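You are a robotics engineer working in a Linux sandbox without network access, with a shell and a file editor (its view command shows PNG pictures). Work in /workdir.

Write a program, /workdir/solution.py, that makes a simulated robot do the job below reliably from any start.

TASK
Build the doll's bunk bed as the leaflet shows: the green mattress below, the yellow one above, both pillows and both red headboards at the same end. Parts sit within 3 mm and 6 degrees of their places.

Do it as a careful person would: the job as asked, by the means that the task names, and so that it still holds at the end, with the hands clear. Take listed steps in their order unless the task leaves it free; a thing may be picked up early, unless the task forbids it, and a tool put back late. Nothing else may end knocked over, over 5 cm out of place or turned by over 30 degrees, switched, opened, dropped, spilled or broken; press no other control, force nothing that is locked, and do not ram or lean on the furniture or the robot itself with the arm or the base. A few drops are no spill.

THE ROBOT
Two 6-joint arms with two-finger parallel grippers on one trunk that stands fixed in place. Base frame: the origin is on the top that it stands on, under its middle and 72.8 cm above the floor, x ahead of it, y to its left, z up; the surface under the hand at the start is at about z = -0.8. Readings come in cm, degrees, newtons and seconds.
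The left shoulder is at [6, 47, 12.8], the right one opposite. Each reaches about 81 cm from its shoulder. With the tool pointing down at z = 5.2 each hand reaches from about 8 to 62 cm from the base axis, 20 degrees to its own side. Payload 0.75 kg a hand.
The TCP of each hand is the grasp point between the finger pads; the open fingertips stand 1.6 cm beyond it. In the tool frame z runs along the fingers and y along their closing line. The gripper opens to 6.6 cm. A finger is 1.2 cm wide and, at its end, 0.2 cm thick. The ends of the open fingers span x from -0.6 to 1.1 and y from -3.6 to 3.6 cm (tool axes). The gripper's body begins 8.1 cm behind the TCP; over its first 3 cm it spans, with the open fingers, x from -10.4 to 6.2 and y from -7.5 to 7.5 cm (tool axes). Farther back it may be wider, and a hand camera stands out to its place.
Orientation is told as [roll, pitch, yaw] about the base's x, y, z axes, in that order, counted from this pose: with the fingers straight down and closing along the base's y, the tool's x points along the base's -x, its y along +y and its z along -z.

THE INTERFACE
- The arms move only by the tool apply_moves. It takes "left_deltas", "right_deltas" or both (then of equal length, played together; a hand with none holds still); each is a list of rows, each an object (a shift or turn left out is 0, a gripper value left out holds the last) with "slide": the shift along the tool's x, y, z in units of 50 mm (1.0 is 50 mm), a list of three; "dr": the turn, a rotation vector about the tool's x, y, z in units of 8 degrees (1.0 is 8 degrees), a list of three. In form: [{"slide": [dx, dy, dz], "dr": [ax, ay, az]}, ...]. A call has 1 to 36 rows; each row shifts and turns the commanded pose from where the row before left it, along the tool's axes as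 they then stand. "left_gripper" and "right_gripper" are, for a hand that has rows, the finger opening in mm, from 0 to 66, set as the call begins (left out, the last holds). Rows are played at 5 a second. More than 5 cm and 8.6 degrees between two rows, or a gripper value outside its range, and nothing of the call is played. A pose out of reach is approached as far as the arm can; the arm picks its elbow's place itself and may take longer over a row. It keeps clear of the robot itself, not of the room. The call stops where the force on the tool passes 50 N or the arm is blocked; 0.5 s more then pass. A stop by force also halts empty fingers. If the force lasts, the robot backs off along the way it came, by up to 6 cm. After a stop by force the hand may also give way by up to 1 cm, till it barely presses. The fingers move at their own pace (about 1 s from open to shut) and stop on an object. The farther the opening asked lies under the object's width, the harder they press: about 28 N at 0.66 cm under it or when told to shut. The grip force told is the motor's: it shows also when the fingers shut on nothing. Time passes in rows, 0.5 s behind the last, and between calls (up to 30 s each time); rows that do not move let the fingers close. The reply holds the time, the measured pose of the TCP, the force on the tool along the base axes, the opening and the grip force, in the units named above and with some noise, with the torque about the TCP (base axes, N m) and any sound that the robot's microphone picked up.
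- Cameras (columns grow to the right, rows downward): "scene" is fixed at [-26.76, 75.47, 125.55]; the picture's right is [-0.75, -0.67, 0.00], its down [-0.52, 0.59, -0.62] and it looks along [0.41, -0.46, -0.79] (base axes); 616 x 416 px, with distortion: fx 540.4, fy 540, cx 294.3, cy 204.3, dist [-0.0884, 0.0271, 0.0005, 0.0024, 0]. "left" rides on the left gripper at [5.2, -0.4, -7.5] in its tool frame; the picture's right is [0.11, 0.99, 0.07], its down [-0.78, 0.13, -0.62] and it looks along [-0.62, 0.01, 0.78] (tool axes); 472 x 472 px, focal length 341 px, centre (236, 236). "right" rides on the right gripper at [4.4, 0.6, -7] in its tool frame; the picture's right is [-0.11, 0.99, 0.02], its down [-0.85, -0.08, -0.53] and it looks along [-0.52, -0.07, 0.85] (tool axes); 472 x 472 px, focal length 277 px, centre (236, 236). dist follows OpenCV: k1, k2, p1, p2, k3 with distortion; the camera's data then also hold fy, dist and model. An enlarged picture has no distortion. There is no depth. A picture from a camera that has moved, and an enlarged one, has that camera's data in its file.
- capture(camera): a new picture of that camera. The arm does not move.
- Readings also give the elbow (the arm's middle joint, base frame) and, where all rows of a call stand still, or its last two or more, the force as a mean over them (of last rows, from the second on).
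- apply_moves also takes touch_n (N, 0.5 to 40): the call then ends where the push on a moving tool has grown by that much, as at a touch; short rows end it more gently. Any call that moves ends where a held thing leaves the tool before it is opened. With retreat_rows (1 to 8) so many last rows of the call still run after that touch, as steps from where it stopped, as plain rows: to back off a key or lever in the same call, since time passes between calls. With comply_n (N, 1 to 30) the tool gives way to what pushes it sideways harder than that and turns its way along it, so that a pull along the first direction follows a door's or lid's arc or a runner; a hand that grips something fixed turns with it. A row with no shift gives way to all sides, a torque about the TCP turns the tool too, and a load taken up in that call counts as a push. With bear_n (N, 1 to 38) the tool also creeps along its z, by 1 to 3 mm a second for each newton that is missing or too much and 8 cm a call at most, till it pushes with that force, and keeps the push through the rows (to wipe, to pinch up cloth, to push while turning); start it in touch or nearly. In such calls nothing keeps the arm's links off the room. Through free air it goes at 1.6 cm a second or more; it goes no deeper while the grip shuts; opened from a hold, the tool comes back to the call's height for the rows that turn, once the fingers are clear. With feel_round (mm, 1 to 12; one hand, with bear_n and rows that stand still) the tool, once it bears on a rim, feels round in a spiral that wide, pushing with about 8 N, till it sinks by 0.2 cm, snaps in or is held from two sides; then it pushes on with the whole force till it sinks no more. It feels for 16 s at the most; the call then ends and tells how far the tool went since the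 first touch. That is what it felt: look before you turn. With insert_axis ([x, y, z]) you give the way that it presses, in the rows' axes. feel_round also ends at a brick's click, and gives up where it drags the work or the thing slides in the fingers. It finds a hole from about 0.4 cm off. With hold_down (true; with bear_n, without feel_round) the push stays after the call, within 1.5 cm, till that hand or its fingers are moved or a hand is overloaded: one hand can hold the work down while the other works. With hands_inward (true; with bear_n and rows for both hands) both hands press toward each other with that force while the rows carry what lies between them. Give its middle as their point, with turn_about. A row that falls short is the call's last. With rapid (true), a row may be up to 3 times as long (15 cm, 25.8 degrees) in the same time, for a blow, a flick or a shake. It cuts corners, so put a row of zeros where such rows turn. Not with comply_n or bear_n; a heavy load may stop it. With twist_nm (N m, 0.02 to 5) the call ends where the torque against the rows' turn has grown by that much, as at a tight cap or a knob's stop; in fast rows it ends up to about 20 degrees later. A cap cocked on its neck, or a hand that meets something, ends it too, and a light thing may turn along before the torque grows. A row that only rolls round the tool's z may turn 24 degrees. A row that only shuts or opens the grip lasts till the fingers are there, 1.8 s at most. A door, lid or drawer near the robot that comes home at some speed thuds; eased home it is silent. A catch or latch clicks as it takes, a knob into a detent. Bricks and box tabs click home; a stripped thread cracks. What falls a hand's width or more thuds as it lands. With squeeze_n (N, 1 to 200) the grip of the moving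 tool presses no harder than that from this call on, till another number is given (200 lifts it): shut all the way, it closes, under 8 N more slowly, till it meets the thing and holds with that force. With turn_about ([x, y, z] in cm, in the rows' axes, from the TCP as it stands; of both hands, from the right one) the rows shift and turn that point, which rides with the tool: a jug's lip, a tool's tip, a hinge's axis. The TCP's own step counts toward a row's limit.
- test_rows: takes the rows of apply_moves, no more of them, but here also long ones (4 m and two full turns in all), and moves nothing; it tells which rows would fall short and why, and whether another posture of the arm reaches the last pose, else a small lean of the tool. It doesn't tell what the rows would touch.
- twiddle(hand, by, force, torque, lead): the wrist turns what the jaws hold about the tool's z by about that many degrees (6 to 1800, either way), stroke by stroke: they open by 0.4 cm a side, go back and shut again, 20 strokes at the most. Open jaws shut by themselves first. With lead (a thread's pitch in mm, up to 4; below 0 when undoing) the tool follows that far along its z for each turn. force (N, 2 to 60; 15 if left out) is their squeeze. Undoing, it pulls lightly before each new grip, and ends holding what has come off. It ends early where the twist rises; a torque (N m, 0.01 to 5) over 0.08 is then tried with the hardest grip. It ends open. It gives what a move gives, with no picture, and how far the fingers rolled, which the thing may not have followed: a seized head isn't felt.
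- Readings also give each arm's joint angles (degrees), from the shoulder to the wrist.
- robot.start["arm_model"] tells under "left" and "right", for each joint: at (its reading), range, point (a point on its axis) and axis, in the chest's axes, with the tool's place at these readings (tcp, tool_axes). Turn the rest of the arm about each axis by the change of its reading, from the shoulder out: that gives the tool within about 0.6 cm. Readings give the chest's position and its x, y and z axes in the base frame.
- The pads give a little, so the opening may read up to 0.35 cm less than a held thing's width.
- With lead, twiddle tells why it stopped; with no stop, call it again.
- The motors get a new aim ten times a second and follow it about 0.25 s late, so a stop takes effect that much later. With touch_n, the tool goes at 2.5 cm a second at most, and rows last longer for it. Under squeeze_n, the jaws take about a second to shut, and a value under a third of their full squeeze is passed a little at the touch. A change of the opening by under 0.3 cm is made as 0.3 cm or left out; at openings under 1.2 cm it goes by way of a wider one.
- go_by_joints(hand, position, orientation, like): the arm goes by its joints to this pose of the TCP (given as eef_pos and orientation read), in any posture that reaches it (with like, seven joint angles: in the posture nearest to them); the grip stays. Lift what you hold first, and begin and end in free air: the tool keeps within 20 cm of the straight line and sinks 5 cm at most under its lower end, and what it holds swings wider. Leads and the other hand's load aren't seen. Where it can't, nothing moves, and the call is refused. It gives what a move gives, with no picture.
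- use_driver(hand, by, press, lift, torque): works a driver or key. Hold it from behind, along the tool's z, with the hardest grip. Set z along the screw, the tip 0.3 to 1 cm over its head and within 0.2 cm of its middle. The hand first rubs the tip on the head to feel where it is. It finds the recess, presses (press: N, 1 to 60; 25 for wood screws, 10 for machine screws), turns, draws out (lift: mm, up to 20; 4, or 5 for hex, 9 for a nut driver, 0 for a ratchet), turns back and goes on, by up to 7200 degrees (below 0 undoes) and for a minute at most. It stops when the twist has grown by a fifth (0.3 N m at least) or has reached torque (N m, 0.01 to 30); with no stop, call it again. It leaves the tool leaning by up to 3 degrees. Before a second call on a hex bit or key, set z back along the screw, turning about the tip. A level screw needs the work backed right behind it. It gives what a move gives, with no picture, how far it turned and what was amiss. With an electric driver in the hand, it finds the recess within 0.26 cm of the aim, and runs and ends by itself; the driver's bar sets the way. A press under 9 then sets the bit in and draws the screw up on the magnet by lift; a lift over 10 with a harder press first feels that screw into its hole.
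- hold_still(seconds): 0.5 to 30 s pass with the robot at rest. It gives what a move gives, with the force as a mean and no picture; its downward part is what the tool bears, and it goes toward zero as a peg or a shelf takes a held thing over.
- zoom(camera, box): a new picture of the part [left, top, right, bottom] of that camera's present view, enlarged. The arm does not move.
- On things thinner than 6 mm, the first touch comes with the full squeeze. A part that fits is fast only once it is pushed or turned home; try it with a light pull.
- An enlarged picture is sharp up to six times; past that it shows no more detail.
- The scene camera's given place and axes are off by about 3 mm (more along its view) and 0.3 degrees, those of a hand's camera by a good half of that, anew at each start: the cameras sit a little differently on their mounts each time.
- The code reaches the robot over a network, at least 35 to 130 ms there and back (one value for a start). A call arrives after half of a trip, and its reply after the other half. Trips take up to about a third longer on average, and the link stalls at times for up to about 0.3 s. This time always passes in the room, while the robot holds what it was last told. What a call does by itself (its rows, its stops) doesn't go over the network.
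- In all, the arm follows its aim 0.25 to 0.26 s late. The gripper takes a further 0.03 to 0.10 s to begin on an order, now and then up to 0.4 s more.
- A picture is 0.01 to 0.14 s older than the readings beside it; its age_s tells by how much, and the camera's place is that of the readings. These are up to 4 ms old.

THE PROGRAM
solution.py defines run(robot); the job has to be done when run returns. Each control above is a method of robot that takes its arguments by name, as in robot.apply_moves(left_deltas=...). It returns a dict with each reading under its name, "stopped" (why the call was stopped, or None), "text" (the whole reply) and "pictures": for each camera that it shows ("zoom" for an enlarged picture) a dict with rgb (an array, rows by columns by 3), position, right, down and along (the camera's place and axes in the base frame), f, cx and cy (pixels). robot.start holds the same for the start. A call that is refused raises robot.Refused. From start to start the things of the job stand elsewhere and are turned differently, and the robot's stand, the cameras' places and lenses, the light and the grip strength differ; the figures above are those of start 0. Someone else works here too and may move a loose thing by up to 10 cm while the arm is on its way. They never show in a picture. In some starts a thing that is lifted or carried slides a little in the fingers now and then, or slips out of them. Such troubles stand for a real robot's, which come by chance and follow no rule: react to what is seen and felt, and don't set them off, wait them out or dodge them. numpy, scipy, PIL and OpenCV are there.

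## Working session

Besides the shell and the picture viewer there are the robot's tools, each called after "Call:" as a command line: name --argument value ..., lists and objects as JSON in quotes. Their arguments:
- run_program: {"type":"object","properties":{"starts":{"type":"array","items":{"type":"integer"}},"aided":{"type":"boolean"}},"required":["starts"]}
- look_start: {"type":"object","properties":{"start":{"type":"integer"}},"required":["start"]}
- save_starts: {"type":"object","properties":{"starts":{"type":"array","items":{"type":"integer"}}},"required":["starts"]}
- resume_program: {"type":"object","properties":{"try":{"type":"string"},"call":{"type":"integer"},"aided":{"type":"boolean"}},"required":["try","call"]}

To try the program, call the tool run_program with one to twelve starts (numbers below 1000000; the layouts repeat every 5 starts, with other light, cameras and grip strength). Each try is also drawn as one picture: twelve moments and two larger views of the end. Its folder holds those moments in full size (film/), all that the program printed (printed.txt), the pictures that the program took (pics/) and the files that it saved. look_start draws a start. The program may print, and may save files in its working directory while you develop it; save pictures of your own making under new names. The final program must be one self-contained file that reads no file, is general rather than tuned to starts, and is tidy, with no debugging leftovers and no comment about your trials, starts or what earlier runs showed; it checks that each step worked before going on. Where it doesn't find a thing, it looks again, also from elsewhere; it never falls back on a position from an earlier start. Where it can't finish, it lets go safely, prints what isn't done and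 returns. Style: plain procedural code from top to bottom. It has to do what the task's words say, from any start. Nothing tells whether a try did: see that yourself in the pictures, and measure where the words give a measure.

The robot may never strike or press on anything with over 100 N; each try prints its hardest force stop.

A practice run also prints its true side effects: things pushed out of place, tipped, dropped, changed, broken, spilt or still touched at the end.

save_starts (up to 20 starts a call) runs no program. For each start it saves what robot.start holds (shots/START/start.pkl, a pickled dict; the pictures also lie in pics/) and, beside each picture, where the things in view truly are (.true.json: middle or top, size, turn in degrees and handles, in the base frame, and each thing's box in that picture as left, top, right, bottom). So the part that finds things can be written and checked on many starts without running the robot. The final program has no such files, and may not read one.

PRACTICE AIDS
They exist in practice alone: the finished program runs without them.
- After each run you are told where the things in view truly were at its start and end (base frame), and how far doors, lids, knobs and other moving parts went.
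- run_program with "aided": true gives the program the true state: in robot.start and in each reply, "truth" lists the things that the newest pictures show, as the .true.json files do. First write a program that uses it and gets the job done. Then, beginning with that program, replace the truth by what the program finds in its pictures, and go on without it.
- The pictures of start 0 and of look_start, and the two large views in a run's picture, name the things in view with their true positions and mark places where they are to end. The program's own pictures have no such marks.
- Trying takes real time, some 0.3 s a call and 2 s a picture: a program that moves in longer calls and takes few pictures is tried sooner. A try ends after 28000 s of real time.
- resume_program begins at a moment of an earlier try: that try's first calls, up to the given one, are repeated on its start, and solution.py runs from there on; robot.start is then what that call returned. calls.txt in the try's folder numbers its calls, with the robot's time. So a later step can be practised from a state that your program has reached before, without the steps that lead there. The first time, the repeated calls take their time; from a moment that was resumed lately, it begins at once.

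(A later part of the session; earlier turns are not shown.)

```bash
cd /workdir && cat src/a_base.py src/b_shapes.py
```

```text
"""Builds the doll's bunk bed in the leaflet's order. Lengths are in cm, angles in degrees."""
from itertools import product

import cv2
import numpy as np
from numpy.linalg import inv, norm
from scipy.spatial.transform import Rotation

# ---------------------------------------------------------------- poses


def pose(rotation, position):
    T = np.eye(4)
    T[:3, :3], T[:3, 3] = rotation, position
    return T


def shift(x, y, z):
    return pose(np.eye(3), (x, y, z))


def turn(x, y, z):
    return pose(cv2.Rodrigues(np.radians([x, y, z]))[0], (0, 0, 0))


def from_six(six):
    return shift(*six[:3]) @ turn(*six[3:])


def to_six(T):
    return np.r_[T[:3, 3], Rotation.from_matrix(T[:3, :3]).as_rotvec(degrees=True)]


def carry(T, points):
    return np.asarray(points, float) @ T[:3, :3].T + T[:3, 3]


def unit(v):
    return v / np.maximum(norm(v, axis=-1, keepdims=True), 1e-12)


def heading(v):
    return np.degrees(np.arctan2(v[1], v[0]))


def raised(T, height):
    return shift(0, 0, height) @ T


# ---------------------------------------------------------------- arm model

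SHOULDER = {'left': np.array([6, 47, 12.8]), 'right': np.array([6, -47, 12.8])}
UPPER_ARM, FOREARM, HAND_LENGTH = 30.594, 30.0, 19.98
JOINT_LOW = np.array([-150, -150, 18, -120, 15, -170])
JOINT_HIGH = np.array([150, -12, 150, 120, 119, 170])
# A joint's aim must lead it by SAG * load, plus FRICTION + LOAD_FRICTION * |load| along its way.
SAG = np.array([0, -0.81, -0.353, -1.548, -1.627, 0])
FRICTION = np.array([0.164, 0.395, 0.275, 0.116, 0.213, 0.184])
LOAD_FRICTION = np.array([0, 0.388, 0.131, 0.88, 0, 0])
# Spread of an arm's errors: joint zeros, flex of shoulder and elbow, its foot, its camera's mount.
ERROR_SPREAD = np.array([3, 2, 2, 4, 4, 4, 0.6, 0.6, 0.3, 0.3, 0.3, 0.4, 0.4, 0.01,
                         0.2, 0.2, 0.25, 0.2, 0.2, 0.2])


def arm_links(side, q):
    """Frames of the upper arm, the forearm, the wrist and the tool."""
    upper = shift(*SHOULDER[side]) @ turn(0, 0, q[0]) @ turn(0, q[1], 0)
    fore = upper @ shift(UPPER_ARM, 0, 0) @ turn(0, q[2], 0)
    wrist = fore @ shift(FOREARM, 0, 0) @ turn(q[3], 0, 0) @ turn(0, q[4], 0)
    return upper, fore, wrist, wrist @ shift(HAND_LENGTH, 0, 0) @ turn(q[5], 0, 0) @ turn(0, 90, 0)


def forward(side, q):
    return arm_links(side, q)[3]


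def inverse(side, T):
    wrist = T[:3, 3] - HAND_LENGTH * T[:3, 2] - SHOULDER[side]
    span = norm(wrist)
    bend = np.arccos(np.clip((span ** 2 - UPPER_ARM ** 2 - FOREARM ** 2) / (2 * UPPER_ARM * FOREARM), -1, 1))
    lift = -np.arcsin(wrist[2] / span) - np.arctan2(FOREARM * np.sin(bend), UPPER_ARM + FOREARM * np.cos(bend))
    M = (turn(0, 0, heading(wrist)) @ turn(0, np.degrees(lift + bend), 0)).T @ T @ turn(0, -90, 0)
    return np.degrees([np.arctan2(wrist[1], wrist[0]), lift, bend, np.arctan2(M[1, 0], -M[2, 0]),
                       np.arccos(np.clip(M[0, 0], -1, 1)), np.arctan2(M[0, 1], M[0, 2])])


def joint_loads(side, q):
    """Gravity's moment about each joint, in kg m."""
    upper, fore, wrist, tool = arm_links(side, q)
    masses = [(1.214, fore[:3, 3]), (2.175, wrist[:3, 3]), (1.0, tool[:3, 3])]
    loads = np.zeros(6)
    for i, at, axis, first in ((1, upper, upper[:3, 1], 0), (2, fore, fore[:3, 1], 1),
                               (3, wrist, fore[:3, 0], 2), (4, wrist, wrist[:3, 1], 2)):
        lever = sum(mass * (place - at[:3, 3]) for mass, place in masses[first:])
        loads[i] = 0.01 * (axis[1] * lever[0] - axis[0] * lever[1])
    return loads


def arm_foot(side, errors):
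    return shift(*SHOULDER[side]) @ from_six(errors[8:14]) @ shift(*-SHOULDER[side])


def joint_errors(errors, loads):
    return errors[:6] + np.r_[0, errors[6:8] * (loads[1:3] - (1.5, 0.9)), 0, 0, 0]


def true_tool(side, errors, q):
    """Where the tool really is when the motors read q."""
    return arm_foot(side, errors) @ forward(side, q + joint_errors(errors, joint_loads(side, q)))


def tool_pose(arm):
    return true_tool(arm['side'], arm['errors'], arm['q'])


def camera_mount(arm):
    return arm['mount'] @ from_six(arm['errors'][14:])


def joints_for(arm, tool):
    q = inverse(arm['side'], inv(arm_foot(arm['side'], arm['errors'])) @ tool)
    return q - joint_errors(arm['errors'], joint_loads(arm['side'], q - arm['errors'][:6]))


def joint_room(arm, tool):
    """Degrees left to the nearest joint limit; below zero the pose is out of reach."""
    q = inverse(arm['side'], inv(arm_foot(arm['side'], arm['errors'])) @ tool) - arm['errors'][:6]
    return min((q - JOINT_LOW).min(), (JOINT_HIGH - q).min())


# ---------------------------------------------------------------- moving


def read_pose(reply, side):
    rotation = Rotation.from_euler('xyz', reply[side + '_orientation'], degrees=True).as_matrix()
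    return pose(rotation @ np.diag([-1, 1, -1]), reply[side + '_eef_pos'])


def take_readings(job, reply):
    for side, arm in job['arms'].items():
        arm['q'] = inverse(side, read_pose(reply, side))
        arm['opening'], arm['squeeze'] = reply[side + '_opening'], reply[side + '_grasp_force']


def resting_aim(arm):
    return forward(arm['side'], arm['q'] + SAG * joint_loads(arm['side'], arm['q']))


def play(job, arm, aims, rest, opening=None):
    """Sends the arm's aim through these poses; False if it was stopped or fell short."""
    rows = []
    for aim in aims:
        step = to_six(inv(arm['aim']) @ aim)
        for left in range(int(max(norm(step[:3]) / 4.7, norm(step[3:]) / 8.2)) + 1, 0, -1):
            step = to_six(inv(arm['aim']) @ aim) / left
            slide, spin = np.round(step[:3] / 5, 3), np.round(step[3:] / 8, 3)
            rows.append({'slide': slide.tolist(), 'dr': spin.tolist()})
            arm['aim'] = arm['aim'] @ from_six(np.r_[slide * 5, spin * 8])
    rows += [{'slide': [0, 0, 0]}] * rest
    grip = {} if opening is None else {arm['side'] + '_gripper': float(np.clip(10 * opening, 0, 66))}
    for first in range(0, len(rows), 36):
        reply = job['robot'].apply_moves(**{arm['side'] + '_deltas': rows[first:first + 36]}, **grip)
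        take_readings(job, reply)
        if reply['stopped'] or 'out of reach' in reply['text']:
            arm['aim'] = resting_aim(arm)
            return False
    return True


def between(side, start, goal, share):
    """A pose on the way between two postures: the TCP goes straight, the wrist turns evenly."""
    line = (1 - share) * forward(side, start)[:3, 3] + share * forward(side, goal)[:3, 3]
    return pose(forward(side, start + share * (goal - start))[:3, :3], line)


def move(job, arm, *tools, pace=2.5, free=True, opening=None):
    """Takes the tool through these poses, at most `pace` cm a row. What it misses by in free air is learnt."""
    side, aims, last = arm['side'], [], arm['q']
    for tool in tools:
        start, goal = last, joints_for(arm, tool)
        way = norm(forward(side, goal)[:3, 3] - forward(side, start)[:3, 3])
        count = int(1.5 * max(way / pace, np.abs(goal - start).max() / 7.5)) + 2
        for t in np.arange(1, count + 1) / count:
            q = inverse(side, between(side, start, goal, t * t * (3 - 2 * t)))
            q = np.clip(q, JOINT_LOW - 3, JOINT_HIGH + 3)
            loads, sense = joint_loads(side, q), np.clip((q - last) * count ** 2 / 0.05, -1, 1)
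            led = q + SAG * loads + sense * (FRICTION + LOAD_FRICTION * np.abs(loads))
            aims.append(forward(side, led))
            last = q
    done = play(job, arm, aims, 2, opening)
    if done and free:
        miss = norm(to_six(inv(forward(side, last)) @ forward(side, arm['q'])) / np.repeat((0.3, 0.9), 3))
        arm['aim'] = forward(side, led + (0.9 - 0.7 / (1 + miss ** 2)) * (arm['q'] - last))
    return done


def set_grip(job, arm, opening):
    play(job, arm, [], 5, opening)


# ---------------------------------------------------------------- the parts
# A part's x points to the head end, its y to the bed's front (the rail with the small holes).
# Boxes are (x0, x1, y0, y1, z0, z1, rounding), rods (x, y, radius, z0, z1), holes (x, y, z, radius).

CORNERS = [(x, y) for x in (-8.2, 8.2) for y in (-3.7, 3.7)]
POST_HEIGHT = 7.2
RING = np.array([(np.cos(a), np.sin(a), 0) for a in np.arange(16) * np.pi / 8])
RING_WAY = np.cross((0, 0, 1), RING)

# entry: depth of the guided way into its seat. grips (point, tool yaw), width, bite: how it is held.
# stands, lies: (turn about x, turn about y, height over the board) as laid out, and after a fall.
# holder: how deep it stands in one. same: turns about z that leave it the same.
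MATTRESS = {'entry': 0.4, 'grips': [((0.2, 0, 1.45), 180), ((0.2, 0, 1.45), 0)], 'width': 5.7, 'bite': 0.4,
            'stands': [(0, 0, 0)], 'lies': [], 'holder': 0, 'same': [0]}
KINDS = {
    'lower frame': {'stands': [(0, 0, 3.2)], 'lies': [], 'holder': 0, 'same': [0]},
    'green mattress': MATTRESS,
    'yellow mattress': MATTRESS,
    'upper frame': {'entry': 1.2, 'grips': [((0, y, -0.65), yaw) for y in (3.7, -3.7) for yaw in (180, 0)],
                    'width': 1.4, 'bite': 0.65, 'stands': [(0, 0, 2)], 'lies': [], 'holder': 0, 'same': [0]},
    'ladder': {'entry': 1.2, 'grips': [((0, 0, 1.5), -90), ((0, 0, 1.5), 90)], 'width': 3.7, 'bite': 0.7,
               'stands': [(2.5, 0, 12.45), (-2.5, 0, 12.45)], 'lies': [(-90, 0, 0.3), (84, 0, 1.5)],
               'holder': 2.3, 'same': [0]},
    'guard rail': {'entry': 1.2, 'grips': [((0, 0, 2.15), 0)], 'width': 1.0, 'bite': 0.65,
                   'stands': [(0, 0, 1.6)], 'lies': [(90, 0, 0.5), (-90, 0, 0.5)], 'holder': 1.6, 'same': [0, 180]},
    'post': {'entry': 1.2, 'grips': [((0, 0, 2.3), 0)], 'width': 1.4, 'bite': 1.2,
             'stands': [(0, 0, 5.2)], 'lies': [(0, 90, 0.7)], 'holder': 1.5, 'same': range(0, 360, 20)},
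    'slat': {'entry': 1.6, 'grips': [((0, 0, 0.05), 90)], 'width': 1.8, 'bite': 0.3,
             'stands': [(0, 0, 1.1), (0, 0, 0.4)], 'lies': [(0, 90, 0.9)], 'holder': 0, 'same': [0, 180]}}

# The leaflet's steps: the part, the frame that takes it, and its place in that frame.
STEPS = ([('green mattress', 'lower frame', (0, 0, -0.8))]
         + [('post', 'lower frame', (x, y, POST_HEIGHT / 2)) for x, y in CORNERS]
         + [('upper frame', 'lower frame', (0, 0, POST_HEIGHT + 2))]
         + [('slat', 'upper frame', (x, 0, -1.2)) for x in (5, 0, -5)]
         + [('yellow mattress', 'upper frame', (0, 0, -0.8)), ('guard rail', 'upper frame', (2.6, 3.7, 0)),
            ('ladder', 'upper frame', (-4.5, 4.78, 0))])


def box_distances(boxes, points):
    """Distance of each point from each box, negative inside."""
    out = np.maximum(boxes[:, 0:6:2] - points[:, None], points[:, None] - boxes[:, 1:6:2])
    return norm(np.maximum(out, 0), axis=2) + np.minimum(out.max(2), 0)


def spaced(low, high, step):
    count = max(int((high - low) / step), 1)
    return low + (np.arange(count) + 0.5) * (high - low) / count


def make_shape(size, boxes=(), rods=(), holes=(), blanks=(), step=0.25, slack=0.035):
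    """Samples edges and coloured spots. Blanks only hide things: they stand for curved pieces."""
    solid = np.array([box for _, box in boxes] + list(blanks), float).reshape(-1, 7) * size
    edges, spots = [], []
    for i, (colour, _) in enumerate(boxes):
        rounding = solid[i, 6]
        low, high = solid[i, 0:6:2] + rounding, solid[i, 1:6:2] - rounding
        rest = np.delete(solid, i, 0)
        for k, sign_a, sign_b in product(range(3), (-1, 1), (-1, 1)):
            way, a, b = np.roll(np.eye(3), -k, 0) * [[1], [sign_a], [sign_b]]
            for along in spaced(low[k] + 0.05, high[k] - 0.05, step):
                core = np.where(way > 0, along, np.where(a + b > 0, high, low))
                if (box_distances(rest, core[None] + (a + b) * rounding) > 0.03).all():
                    edges.append(np.r_[core, way, a, b, rounding])
        for k, end in product(range(3), (0, 1)):
            grid = [[solid[i, 2 * k + end]] if j == k else spaced(low[j], high[j], 3 * step) for j in range(3)]
            spots += [(colour, spot) for spot in product(*grid)]
    for colour, rod in rods:
        x, y, radius, z0, z1 = np.array(rod) * size
        spots += [(colour, spot) for z in spaced(z0, z1, 0.7) for spot in (x, y, z) + RING[::2] * radius]
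    points = np.array([spot for _, spot in spots])
    return {'boxes': solid, 'rods': np.array([rod for _, rod in rods]).reshape(-1, 5) * size,
            'holes': np.array(holes).reshape(-1, 4) * size, 'edges': np.array(edges).reshape(-1, 13),
            'spots': points, 'colours': np.array([colour for colour, _ in spots]),
            'middle': (points.min(0) + points.max(0)) / 2, 'slack': slack,
            'bounds': np.vstack([solid] + [size * np.array([x - r, x + r, y - r, y + r, z0, z1, 0])
                                           for _, (x, y, r, z0, z1) in rods])}


def make_shapes(size):
    def painted(colour, pieces):
        return [(colour, piece) for piece in pieces]

    frame = painted('wood', [(-8.9, 8.9, 3, 4.4, -2, 0, 0.03), (-8.9, 8.9, -4.4, -3, -2, 0, 0.03),
                             (7.5, 8.9, -3, 3, -2, 0, 0.03), (-8.9, -7.5, -3, 3, -2, 0, 0.03)])
    frame += painted('red', [(7.8, 8.6, -2.7, 2.7, 0, 1.4, 0.03)])
    arch = [(7.8, 8.6, -2.7, 2.7, 1.4, 2.8, 0)]
    sockets = [(x, y, 0, 0.37) for x, y in CORNERS]
    base = painted('wood', [(x - 0.9, x + 0.9, -3, 3, -1.6, -0.8, 0.03) for x in (-5, 0, 5)])
    ledges = painted('wood', [(-7.5, 7.5, y, y + 0.6, -2, -1.63, 0.03) for y in (-3, 2.4)])
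    ledges += painted('wood', [(x0, x1, y, y + 0.6, -1.63, -1.15, 0.03) for y in (-3, 2.4)
                               for x0, x1 in ((-7.5, -6), (-4, -1), (1, 4), (6, 7.5))])
    stiles = [(x - 0.45, x + 0.45, -0.31, 0.31, -12.15, 2.2, 0.1) for x in (-1.4, 1.4)]
    hooks = [(x - 0.45, x + 0.45, -1.54, -0.28, 0, 1.2, 0.08) for x in (-1.3, 1.3)]
    rungs = [(-1.3, 1.3, -0.26, 0.26, z - 0.27, z + 0.27, 0.1) for z in 2.19 * np.arange(5) - 10.17]
    shapes = {
        'lower frame': make_shape(size, frame + base, holes=sockets, blanks=arch),
        'upper frame': make_shape(size, frame + ledges, blanks=arch,
                                  holes=sockets + [(x, 3.7, 0, 0.26) for x in (5.6, -0.4, -3.2, -5.8)]),
        'post': make_shape(size, rods=painted('wood', [(0, 0, 0.7, -3.6, 3.6), (0, 0, 0.34, 3.6, 4.7),
                                                       (0, 0, 0.34, -4.7, -3.6)])),
        'slat': make_shape(size, painted('wood', [(-0.9, 0.9, -2.95, 2.95, -0.4, 0.4, 0.06)]), step=0.15),
        'guard rail': make_shape(size, painted('white', [(-4, 4, -0.5, 0.5, 1.5, 2.8, 0.15),
                                                         (2.5, 3.5, -0.5, 0.5, 0, 1.6, 0.05),
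                                                         (-3.5, -2.5, -0.5, 0.5, 0, 1.6, 0.05)]),
                                 painted('wood', [(x, 0, 0.2, -1.1, 0) for x in (-3, 3)]), step=0.15),
        'ladder': make_shape(size, painted('white', stiles + hooks + rungs),
                             painted('wood', [(x, -1.08, 0.21, -1.1, 0) for x in (-1.3, 1.3)]), step=0.2)}
    for colour in ('green', 'yellow'):
        shapes[colour + ' mattress'] = make_shape(size, [(colour, (-7.3, 7.3, -2.85, 2.85, 0, 1.95, 0.3)),
                                                         ('white', (3.7, 6.7, -2.2, 2.2, 1.6, 2.7, 0.25))], slack=0.1)
    return shapes
```

```bash
cd /workdir && cat src/c_vision.py src/d_1_space.py
```

```text
# ---------------------------------------------------------------- seeing


def camera_pose(shot):
    u, _, vt = np.linalg.svd(np.column_stack([shot['right'], shot['down'], shot['along']]))
    return pose(u @ vt, shot['position'])


def make_picture(shot, camera, covers=()):
    """A picture with its camera's true pose; covers are the (shape, pose) pairs that may hide things."""
    rgb = cv2.GaussianBlur(shot['rgb'].astype(np.float32), (0, 0), 0.9)
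    grey = rgb.mean(2)
    tone = np.dstack([grey, 0.8 * (rgb[..., 0] - rgb[..., 2]), 1.6 * (rgb[..., 1] - grey)])
    return {'rgb': rgb, 'tone': tone, 'camera': camera, 'f': shot['f'], 'covers': list(covers),
            'centre': np.array([shot['cx'], shot['cy']]) - 0.5, 'size': np.array(grey.shape[::-1])}


def project(picture, points):
    seen = (points - picture['camera'][:3, 3]) @ picture['camera'][:3, :3]
    return seen[..., :2] / np.maximum(seen[..., 2:], 1e-3) * picture['f'] + picture['centre']


def pixels_per_cm(picture, points):
    return picture['f'] / np.median(norm(points - picture['camera'][:3, 3], axis=1))


def in_frame(picture, pixels):
    return ((pixels > 3) & (pixels < picture['size'] - 4)).all(-1)


def colour_match(colour, rgb):
    """From 0 to 1: how well these pixels can be of that colour."""
    red, green, blue = np.moveaxis(np.log(rgb + 6), -1, 0)
    redness, warmth, greenness = red - green, red - blue, green - (red + blue) / 2
    margins = {'wood': (warmth - 0.38, redness + 0.05, 0.8 - redness, green - blue - 0.15),
               'yellow': (warmth - 0.38, redness + 0.1, 0.35 - redness, greenness - 0.12),
               'green': (greenness - 0.09, -redness - 0.03, green - blue),
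               'red': (redness - 0.45, -greenness - 0.1),
               'white': (0.33 - warmth, warmth + 0.24, 0.12 - greenness, green - 4.0)}[colour]
    return np.clip(0.5 + np.min(margins, 0) / 0.08, 0, 1)


def hidden_by(shape, eye, points):
    """Which points the shape hides from the eye, all in the shape's frame."""
    ways = eye - points + 1e-9
    boxes, slack = shape['boxes'], 0.6 * shape['boxes'][:, 6:] + 0.01
    a = (boxes[:, 0:6:2] + slack - points[:, None]) / ways[:, None]
    b = (boxes[:, 1:6:2] - slack - points[:, None]) / ways[:, None]
    enter, leave = np.minimum(a, b).max(2), np.maximum(a, b).min(2)
    hidden = ((leave > enter) & (leave > 0) & (enter < 1)).any(1)
    for x, y, radius, z0, z1 in shape['rods']:
        off, flat = points[:, :2] - (x, y), (ways[:, :2] ** 2).sum(1)
        nearest = -(off * ways[:, :2]).sum(1) / flat
        half = np.sqrt(np.maximum(nearest ** 2 - ((off ** 2).sum(1) - (radius - 0.02) ** 2) / flat, 0))
        a, b = (z0 + 0.01 - points[:, 2]) / ways[:, 2], (z1 - 0.01 - points[:, 2]) / ways[:, 2]
        enter, leave = np.maximum(nearest - half, np.minimum(a, b)), np.minimum(nearest + half, np.maximum(a, b))
        hidden |= (leave > enter) & (leave > 0) & (enter < 1)
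    return hidden


def visible(picture, points, covers):
    shown = in_frame(picture, project(picture, points))
    for shape, T in covers + picture['covers']:
        back = inv(T)
        shown[shown] = ~hidden_by(shape, carry(back, picture['camera'][:3, 3]), carry(back, points[shown]))
    return shown


def outline(shape, eye):
    """The edges that face the eye, a row for each point: place, direction, and 1 if on the silhouette."""
    core, way, a, b = (shape['edges'][:, i:i + 3] for i in (0, 3, 6, 9))
    view, rounding = unit(eye - core), shape['edges'][:, 12:]
    facing = np.array([(a * view).sum(1), (b * view).sum(1)])
    crease = facing.min(0) > 0
    way = way * np.sign((np.cross(way, view) * (a + b)).sum(1))[:, None]
    out = unit(np.where(crease[:, None], a + b, np.cross(way, view)))
    keep = np.where(crease, (facing.min(0) > 0.12) & (rounding[:, 0] < 0.2), facing.max(0) > 0)
    rows = [np.c_[core + out * rounding, way, ~crease][keep]]
    rings = [hole for hole in shape['holes'] if unit(eye - hole[:3])[2] > 0.25]
    for x, y, radius, z0, z1 in shape['rods']:
        towards = eye[:2] - (x, y)
        graze = np.degrees(np.arccos(min(1, radius / norm(towards))))
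        for sign in (-1, 1):
            flank = (x, y) + radius * turn(0, 0, heading(towards) + sign * graze)[:2, 0]
            rows.append([(*flank, z, 0, 0, sign, 1) for z in spaced(z0 + 0.1, z1 - 0.1, 0.18)])
        if radius > 0.5:
            rings += [np.array([x, y, z, radius]) for z in (z0, z1)]
    return np.vstack(rows + [np.c_[ring[:3] + RING * ring[3], RING_WAY, np.zeros(len(RING))] for ring in rings])


def seen_edges(shape, T, picture, covers, every=1):
    """The edge points that the picture should show: places, pixels, outward normals, silhouette flags."""
    rows = outline(shape, carry(inv(T), picture['camera'][:3, 3]))[::every]
    rows = rows[visible(picture, carry(T, rows[:, :3]), [(shape, T)] + covers)]
    points = carry(T, rows[:, :3])
    pixels = project(picture, points)
    along = unit(project(picture, carry(T, rows[:, :3] + 0.01 * rows[:, 3:6])) - pixels)
    return points, pixels, along[:, ::-1] * (-1, 1), rows[:, 6] > 0


def rarity(normals):
    """Weights that make the short sides of an outline count nearly as much as the long ones."""
    direction = np.round(heading(normals.T) / 22.5).astype(int) % 16
    count = np.bincount(direction, minlength=16)
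    return 1 / np.sqrt(count + np.roll(count, 1) + np.roll(count, -1) + 4)[direction]


def nearby_edges(picture, pixels, normals, reach):
    """The three strongest edges along each normal: their offsets in pixels and their strengths."""
    line = pixels[:, None] + normals[:, None] * np.arange(-reach - 1, reach + 2)[:, None]
    profile = np.mean([cv2.remap(picture['tone'], (line + side * normals[:, None, ::-1] * (-1, 1)).astype(np.float32),
                                 None, cv2.INTER_LINEAR, borderMode=cv2.BORDER_REPLICATE)
                       for side in (-2.7, -0.9, 0.9, 2.7)], 0)
    slope = norm(profile[:, 2:] - profile[:, :-2], axis=2) / 2
    middle = slope[:, 1:-1]
    peaks = middle * ((middle >= slope[:, :-2]) & (middle > slope[:, 2:]) & (middle > 2))
    best, row = np.argsort(-peaks, 1)[:, :3], np.arange(len(pixels))[:, None]
    a, b, c = (slope[row, best + i] for i in range(3))
    offsets = best + 1 - reach + np.clip(0.5 * (a - c) / np.minimum(a - 2 * b + c, -1e-6), -0.5, 0.5)
    return offsets, peaks[row, best]


def agreement(shape, T, pictures, covers):
    """From 0 to 1: how well the pictures show the shape's edges and colours at this pose."""
    hits, weights, matches = [0], [1.0], {}
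    for picture in pictures:
        points, pixels, normals, rim = seen_edges(shape, T, picture, covers)
        if len(points) <= 5:
            continue
        slack = max(1.0, shape['slack'] * pixels_per_cm(picture, points))
        offsets, strengths = nearby_edges(picture, pixels, normals, int(2 * slack) + 2)
        clear = np.clip((strengths - 1.5) / np.where(rim, 4, 1.5)[:, None], 0, 1)
        clear *= np.minimum(2.5 * strengths / (strengths[:, :1] + 1e-9), 1)
        hits.extend((clear * (np.abs(offsets) < slack)).max(1))
        weights.extend(rarity(normals) * np.where(rim, 1, 0.4))
        spots = carry(T, shape['spots'])
        shown = visible(picture, spots, [(shape, T)] + covers)
        u, v = project(picture, spots[shown]).round().astype(int).T
        for colour in set(shape['colours'][shown]):
            rgb = picture['rgb'][v, u][shape['colours'][shown] == colour]
            matches.setdefault(colour, []).extend(colour_match(colour, rgb))
    shares = [np.sqrt(len(match)) for match in matches.values()]
    tint = np.dot(shares, [np.mean(match) for match in matches.values()]) / (sum(shares) + 1e-9)
    return np.average(hits, weights=weights) * min(tint / 0.85, 1)


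def fit(shape, guess, pictures, spread, reach=0.5, covers=(), about=None):
    """Fits a shape's edges to pictures, from up to `reach` off. `spread` tells how far the guess may be wrong
    along and round the axes of `about`. Gives the pose and its agreement with the pictures."""
    about = shift(*carry(guess, shape['middle'])) if about is None else about
    six, stiffness, covers, T = np.zeros(6), 1 / np.square(spread), list(covers), guess
    for reach in [r for r in (reach, 0.6 * reach, 0.35 * reach) if r > 0.1] + [0.1, 0.08]:
        sightings = []
        for picture in pictures:
            points, pixels, normals, rim = seen_edges(shape, T, picture, covers)
            if len(points) > 5:
                span = max(4, int(reach * pixels_per_cm(picture, points)))
                offsets, strengths = nearby_edges(picture, pixels, normals, span)
                weights = np.minimum(strengths / 8, 1) * np.sqrt(strengths / (strengths[:, :1] + 1e-9))
                sightings.append((picture, carry(inv(T), points), pixels, normals, span, offsets,
                                  weights * np.where(rim, 1, 0.4)[:, None]))
        for width in (0.6, 0.45, 0.3, 0.2):
            hessian, pull = np.diag(stiffness), -stiffness * six
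            for picture, own, pixels, normals, span, offsets, weights in sightings:
                points, sigma = carry(T, own), max(0.8, span * width)
                misses = offsets - ((project(picture, points) - pixels) * normals).sum(1)[:, None]
                likely = weights * np.exp(-0.5 * (misses / sigma) ** 2)
                seen = carry(inv(picture['camera']), points)
                slope = np.c_[normals, -(normals * seen[:, :2]).sum(1) / seen[:, 2]] * picture['f'] / seen[:, 2:]
                slope = slope @ picture['camera'][:3, :3].T @ about[:3, :3]
                J = np.c_[slope, np.radians(np.cross(carry(inv(about), points) - six[:3], slope))]
                weighted = J.T * (0.3 * likely.max(1) / sigma ** 2)
                hessian = hessian + weighted @ J
                pull = pull + weighted @ misses[np.arange(len(own)), likely.argmax(1)]
            six = six + np.linalg.solve(hessian, pull)
            T = about @ from_six(six) @ inv(about) @ guess
    return T, agreement(shape, T, pictures, covers)


def search_maps(picture):
    """Maps of the nearness of edges, one for each of eight directions."""
    if 'maps' not in picture:
        dx, dy = (cv2.Sobel(picture['tone'], -1, i, 1 - i, scale=1 / 8) for i in (1, 0))
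        maps = []
        for c, s, _ in RING[:8]:
            strength = np.clip((norm(c * dx + s * dy, axis=2) - 1.3 * norm(c * dy - s * dx, axis=2) - 2) / 6, 0, 1)
            maps.append(cv2.GaussianBlur(cv2.dilate(strength.astype(np.float32), np.ones((5, 5))), (0, 0), 1.3))
        picture['maps'] = {'edges': np.array(maps)}
        for colour in ('wood', 'yellow', 'green', 'red', 'white'):
            picture['maps'][colour] = cv2.blur(colour_match(colour, picture['rgb']), (3, 3))
    return picture['maps']


def sweep(shape, T, picture, shifts):
    """Roughly how well the shape at T matches the picture after each of these shifts."""
    maps = search_maps(picture)

    def look_up(points, aside=0):
        pixels = project(picture, points + shifts[:, None]) + aside
        pixels = np.clip(pixels, 0, picture['size'] - 1).round().astype(int)
        return pixels[..., 1], pixels[..., 0]

    points, _, normals, rim = seen_edges(shape, T, picture, [], 1 + len(shape['edges']) // 250)
    points, normals = points[rim], normals[rim]
    every = 1 + len(shape['spots']) // 150
    spots, colours = carry(T, shape['spots'][::every]), shape['colours'][::every]
    shown = visible(picture, spots, [(shape, T)])
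    if len(points) < 20 or shown.sum() < 8:
        return np.zeros(len(shifts))
    direction = np.round(heading(normals.T) / 22.5).astype(int) % 8
    aside, main = 0.25 * pixels_per_cm(picture, points) * normals, maps[shape['colours'][0]]
    contrast = main[look_up(points, -aside)] - main[look_up(points, aside)]
    edges = np.average(0.6 * maps['edges'][(direction, *look_up(points))] + 0.4 * contrast, 1, rarity(normals))
    patches = [maps[colour][look_up(spots[shown & (colours == colour)])] for colour in set(colours[shown])]
    return edges * np.average([patch.mean(1) for patch in patches], 0, [np.sqrt(patch.shape[1]) for patch in patches])


def best_apart(scored, count, gap):
    """The best of these (score, pose) pairs, none of them closer than `gap` to a better one."""
    chosen = []
    for score, T in sorted(scored, key=lambda pair: -pair[0]):
        if len(chosen) < count and all(norm(T[:3, 3] - other[:3, 3]) > gap for _, other in chosen):
            chosen.append((score, T))
    return chosen


def candidates(shape, stances, picture, middle, radius, allowed=lambda T: True):
    """Likely poses of a shape within `radius` of a place; stances are its poses over the origin."""
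    steps = spaced(-3, 3, 0.4)
    shifts = np.array([(x, y, 0) for x in steps for y in steps])
    tiles = 6 * np.arange(-np.ceil(radius / 6 - 0.5), np.ceil(radius / 6 - 0.5) + 1)
    main_colour, scored = search_maps(picture)[shape['colours'][0]], []
    for x, y in product(middle[0] + tiles, middle[1] + tiles):
        for stance in stances:
            T = shift(x, y, 0) @ stance
            pixels = project(picture, carry(T, shape['spots'][::len(shape['spots']) // 20]) + shifts[::4, None])
            u, v = np.moveaxis(np.clip(pixels, 0, picture['size'] - 1).astype(int), -1, 0)
            if (main_colour[v, u] * in_frame(picture, pixels)).mean(1).max() > 0.45:
                scores = sweep(shape, T, picture, shifts)
                for _ in range(2):
                    best = scores.argmax()
                    scored.append((scores[best], shift(*shifts[best]) @ T))
                    scores = scores * (norm(shifts - shifts[best], axis=1) > 1.5)
    return best_apart([(score, T) for score, T in scored if score > 0.22 and allowed(T)], 12, 1.0)


# ---------------------------------------------------------------- room to move in

DOWN = turn(0, 180, 0)
TALLEST, HOLDERS = 16.0, 1.8
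PAD, TIP = 0.25, 1.6
FINGER_CUTS = (0, 0.6, 1.3, 2.1, 3, 4, 4.9, 9.7)


def finger_shape(opening):
    """The fingers and their rail as stacked boxes in the tool frame."""
    boxes = []
    for near, far in zip(FINGER_CUTS, FINGER_CUTS[1:]):
        back = 0.2 * near + 0.8 * far
        half, thick = min(0.6 + 0.34 * back, 2.9), min(0.2 + 0.39 * back, 2.9)
        boxes += [(PAD - half, PAD + half, y, y + thick, TIP - far, TIP - near, 0)
                  for y in (opening / 2, -opening / 2 - thick)]
    return {'boxes': np.array(boxes + [(-2.5, 2.5, -7.5, 7.5, -10.6, -8.1, 0)]), 'rods': ()}


def hand_boxes(opening):
    """The fingers, the camera, the bracket opposite it and the wrist."""
    return np.vstack([finger_shape(opening)['boxes'], (2.5, 6.8, -2, 2, -9, -5.7, 0),
                      (-10.5, -2.5, -3, 3, -14.5, -9, 0), (-4, 4, -4, 4, -23, -10.6, 0)])


def box_corners(boxes):
    return np.array([corner for box in boxes for corner in product(box[0:2], box[2:4], box[4:6])])


def room_left(points, floor):
    """Distance of points from the floor, the robot's trunk and what stands behind the board."""
    x, y, z = points.T
    return min((z - floor).min(), (np.hypot(x, y) - 7).min(), (46 + 0.6 * z - x).min())


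def free_aloft(arm, tool):
    points = carry(tool, box_corners(hand_boxes(6.6)))
    return joint_room(arm, tool) > 2 and room_left(points, TALLEST) > 2


def viewpoint(arm, target, distance, yaw, lean=0.0, side=0.0):
    """The tool pose that shows a target clear of the fingers, from `lean` off the vertical towards `side`."""
    mount = camera_mount(arm)
    tips = carry(inv(mount), (0.6, 0, 1.6))
    sight = mount[:3, :3] @ unit(np.array([tips[0] / tips[2], 0.6 * tips[1] / tips[2] - 0.2 * arm['pixels'] / arm['f'], 1]))
    axis = np.cross(sight, (0, 0, 1))
    R = turn(0, 0, side) @ turn(0, lean, 0) @ turn(0, 0, yaw - side) @ DOWN
    R = (R @ turn(*unit(axis) * np.degrees(np.arcsin(norm(axis)))))[:3, :3]
    return pose(R, target - R @ (distance * sight + mount[:3, 3]))


def snap(job, arm, points=()):
    """A picture from a hand's camera, enlarged round those of these points that it can see."""
    side, width, points = arm['side'], arm['pixels'], np.reshape(points, (-1, 3))
    fingers = [(finger_shape(each['opening']), tool_pose(each)) for each in job['arms'].values()]
    view = {'camera': tool_pose(arm) @ camera_mount(arm), 'f': arm['f'], 'centre': width / 2, 'size': width,
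            'covers': fingers}
    pixels = project(view, points[visible(view, points, [])])
    if len(pixels) < 2:
        shot = job['robot'].capture(camera=side)['pictures'][side]
    else:
        half = int(np.clip(0.53 * np.ptp(pixels, axis=0).max() + 12, width / 10, width / 2))
        u, v = np.clip((pixels.min(0) + pixels.max(0)) / 2, half, width - half).astype(int).tolist()
        shot = job['robot'].zoom(camera=side, box=[u - half, v - half, u + half, v + half])['pictures']['zoom']
    arm['q'] = inverse(side, camera_pose(shot) @ inv(arm['mount']))
    return make_picture(shot, tool_pose(arm) @ camera_mount(arm), fingers)


def other_arm(job, arm):
    return job['arms']['left' if arm['side'] == 'right' else 'right']


def spots_of(job, thing):
    return carry(thing['pose'], job['shapes'][thing['kind']]['spots'])


def obstacles(job, but=None):
    return np.vstack([spots_of(job, thing) for thing in job['things'] if thing is not but])


def gap(points, boxes, T):
    """The least distance of these points from boxes at pose T, 3 cm at most."""
    points = carry(inv(T), points)
    near = ((points > boxes[:, 0:6:2].min(0) - 3) & (points < boxes[:, 1:6:2].max(0) + 3)).all(1)
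    return box_distances(boxes, points[near]).min(initial=3)


def within_reach(arm, tool):
    """The pose drawn in towards the shoulder as far as the arm needs."""
    inward = unit((SHOULDER[arm['side']] - tool[:3, 3]) * (1, 1, 0))
    for distance in np.arange(0, 12, 0.5):
        if joint_room(arm, shift(*distance * inward) @ tool) > 1:
            return shift(*distance * inward) @ tool
    return tool


def travel(job, arm, goal, held=None):
    """Takes the tool, and the part that it holds, to a pose by the lowest way that is clear."""
    side, start, other = arm['side'], tool_pose(arm), other_arm(job, arm)
    points = np.vstack([obstacles(job, held), carry(tool_pose(other), box_corners(hand_boxes(other['opening'])))])
    bodies = [(hand_boxes(arm['opening']), np.eye(4))]
    if held:
        bodies.append((job['shapes'][held['kind']]['bounds'], inv(held['grip'])))

    def clearance(tool):
        return min(min(gap(points, boxes, tool @ T),
                       room_left(carry(tool @ T, box_corners(boxes)), job['board'] + HOLDERS)) for boxes, T in bodies)

    def shortfall(stops):
        """By how much the way comes closer to anything than its ends make necessary."""
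        worst = 0
        for a, b in zip(stops, stops[1:]):
            qa, qb = joints_for(arm, a), joints_for(arm, b)
            count = int(max(norm(b[:3, 3] - a[:3, 3]) / 1.5, np.abs(qb - qa).max() / 8)) + 1
            for share in np.arange(1, count + 1) / count:
                tool = true_tool(side, arm['errors'], inverse(side, between(side, qa, qb, share)))
                wanted = min([1.2] + [room - 0.15 + 0.2 * norm(tool[:2, 3] - end[:2, 3]) for end, room in ends])
                worst = max(worst, wanted - clearance(tool), -0.3 * (joint_room(arm, tool) + 2))
                if worst > best[0]:
                    return worst
        return worst

    ends, best = [(end, clearance(end)) for end in (start, goal)], (np.inf, [goal])
    halfway = between(side, arm['q'], joints_for(arm, goal), 0.5)
    for extra, corner in product((0, 1.5, 3, 5, 7, 10, 13, 16), (None, (start, goal), (goal, start))):
        height = max(start[2, 3], goal[2, 3]) + extra
        stops = [within_reach(arm, raised(end, height - end[2, 3])) for end in (start, goal)]
        if corner:
            stops.insert(1, within_reach(arm, pose(halfway[:3, :3], (corner[0][0, 3], corner[1][1, 3], height))))
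        short = shortfall([start] + stops + [goal])
        if short < best[0]:
            best = (short, [stop for stop in stops if min(norm((stop - end)[:3, 3]) for end, _ in ends) > 0.3] + [goal])
        if short <= 0:
            break
    return move(job, arm, *best[1], pace=2.5 if held else 4)


def watch_pose(job, arm):
    """Where an arm waits on its own side while it watches the bed."""
    target = job['bed'][:3, 3] + (0, 0, 5)
    side = heading(SHOULDER[arm['side']] - target)
    return viewpoint(arm, target, 38, side + 180, 55, side)


def park(job, arm):
    sign = np.sign(SHOULDER[arm['side']][1])
    move(job, arm, shift(24, 36 * sign, 28) @ turn(0, 0, -40 * sign) @ DOWN, pace=4)
```

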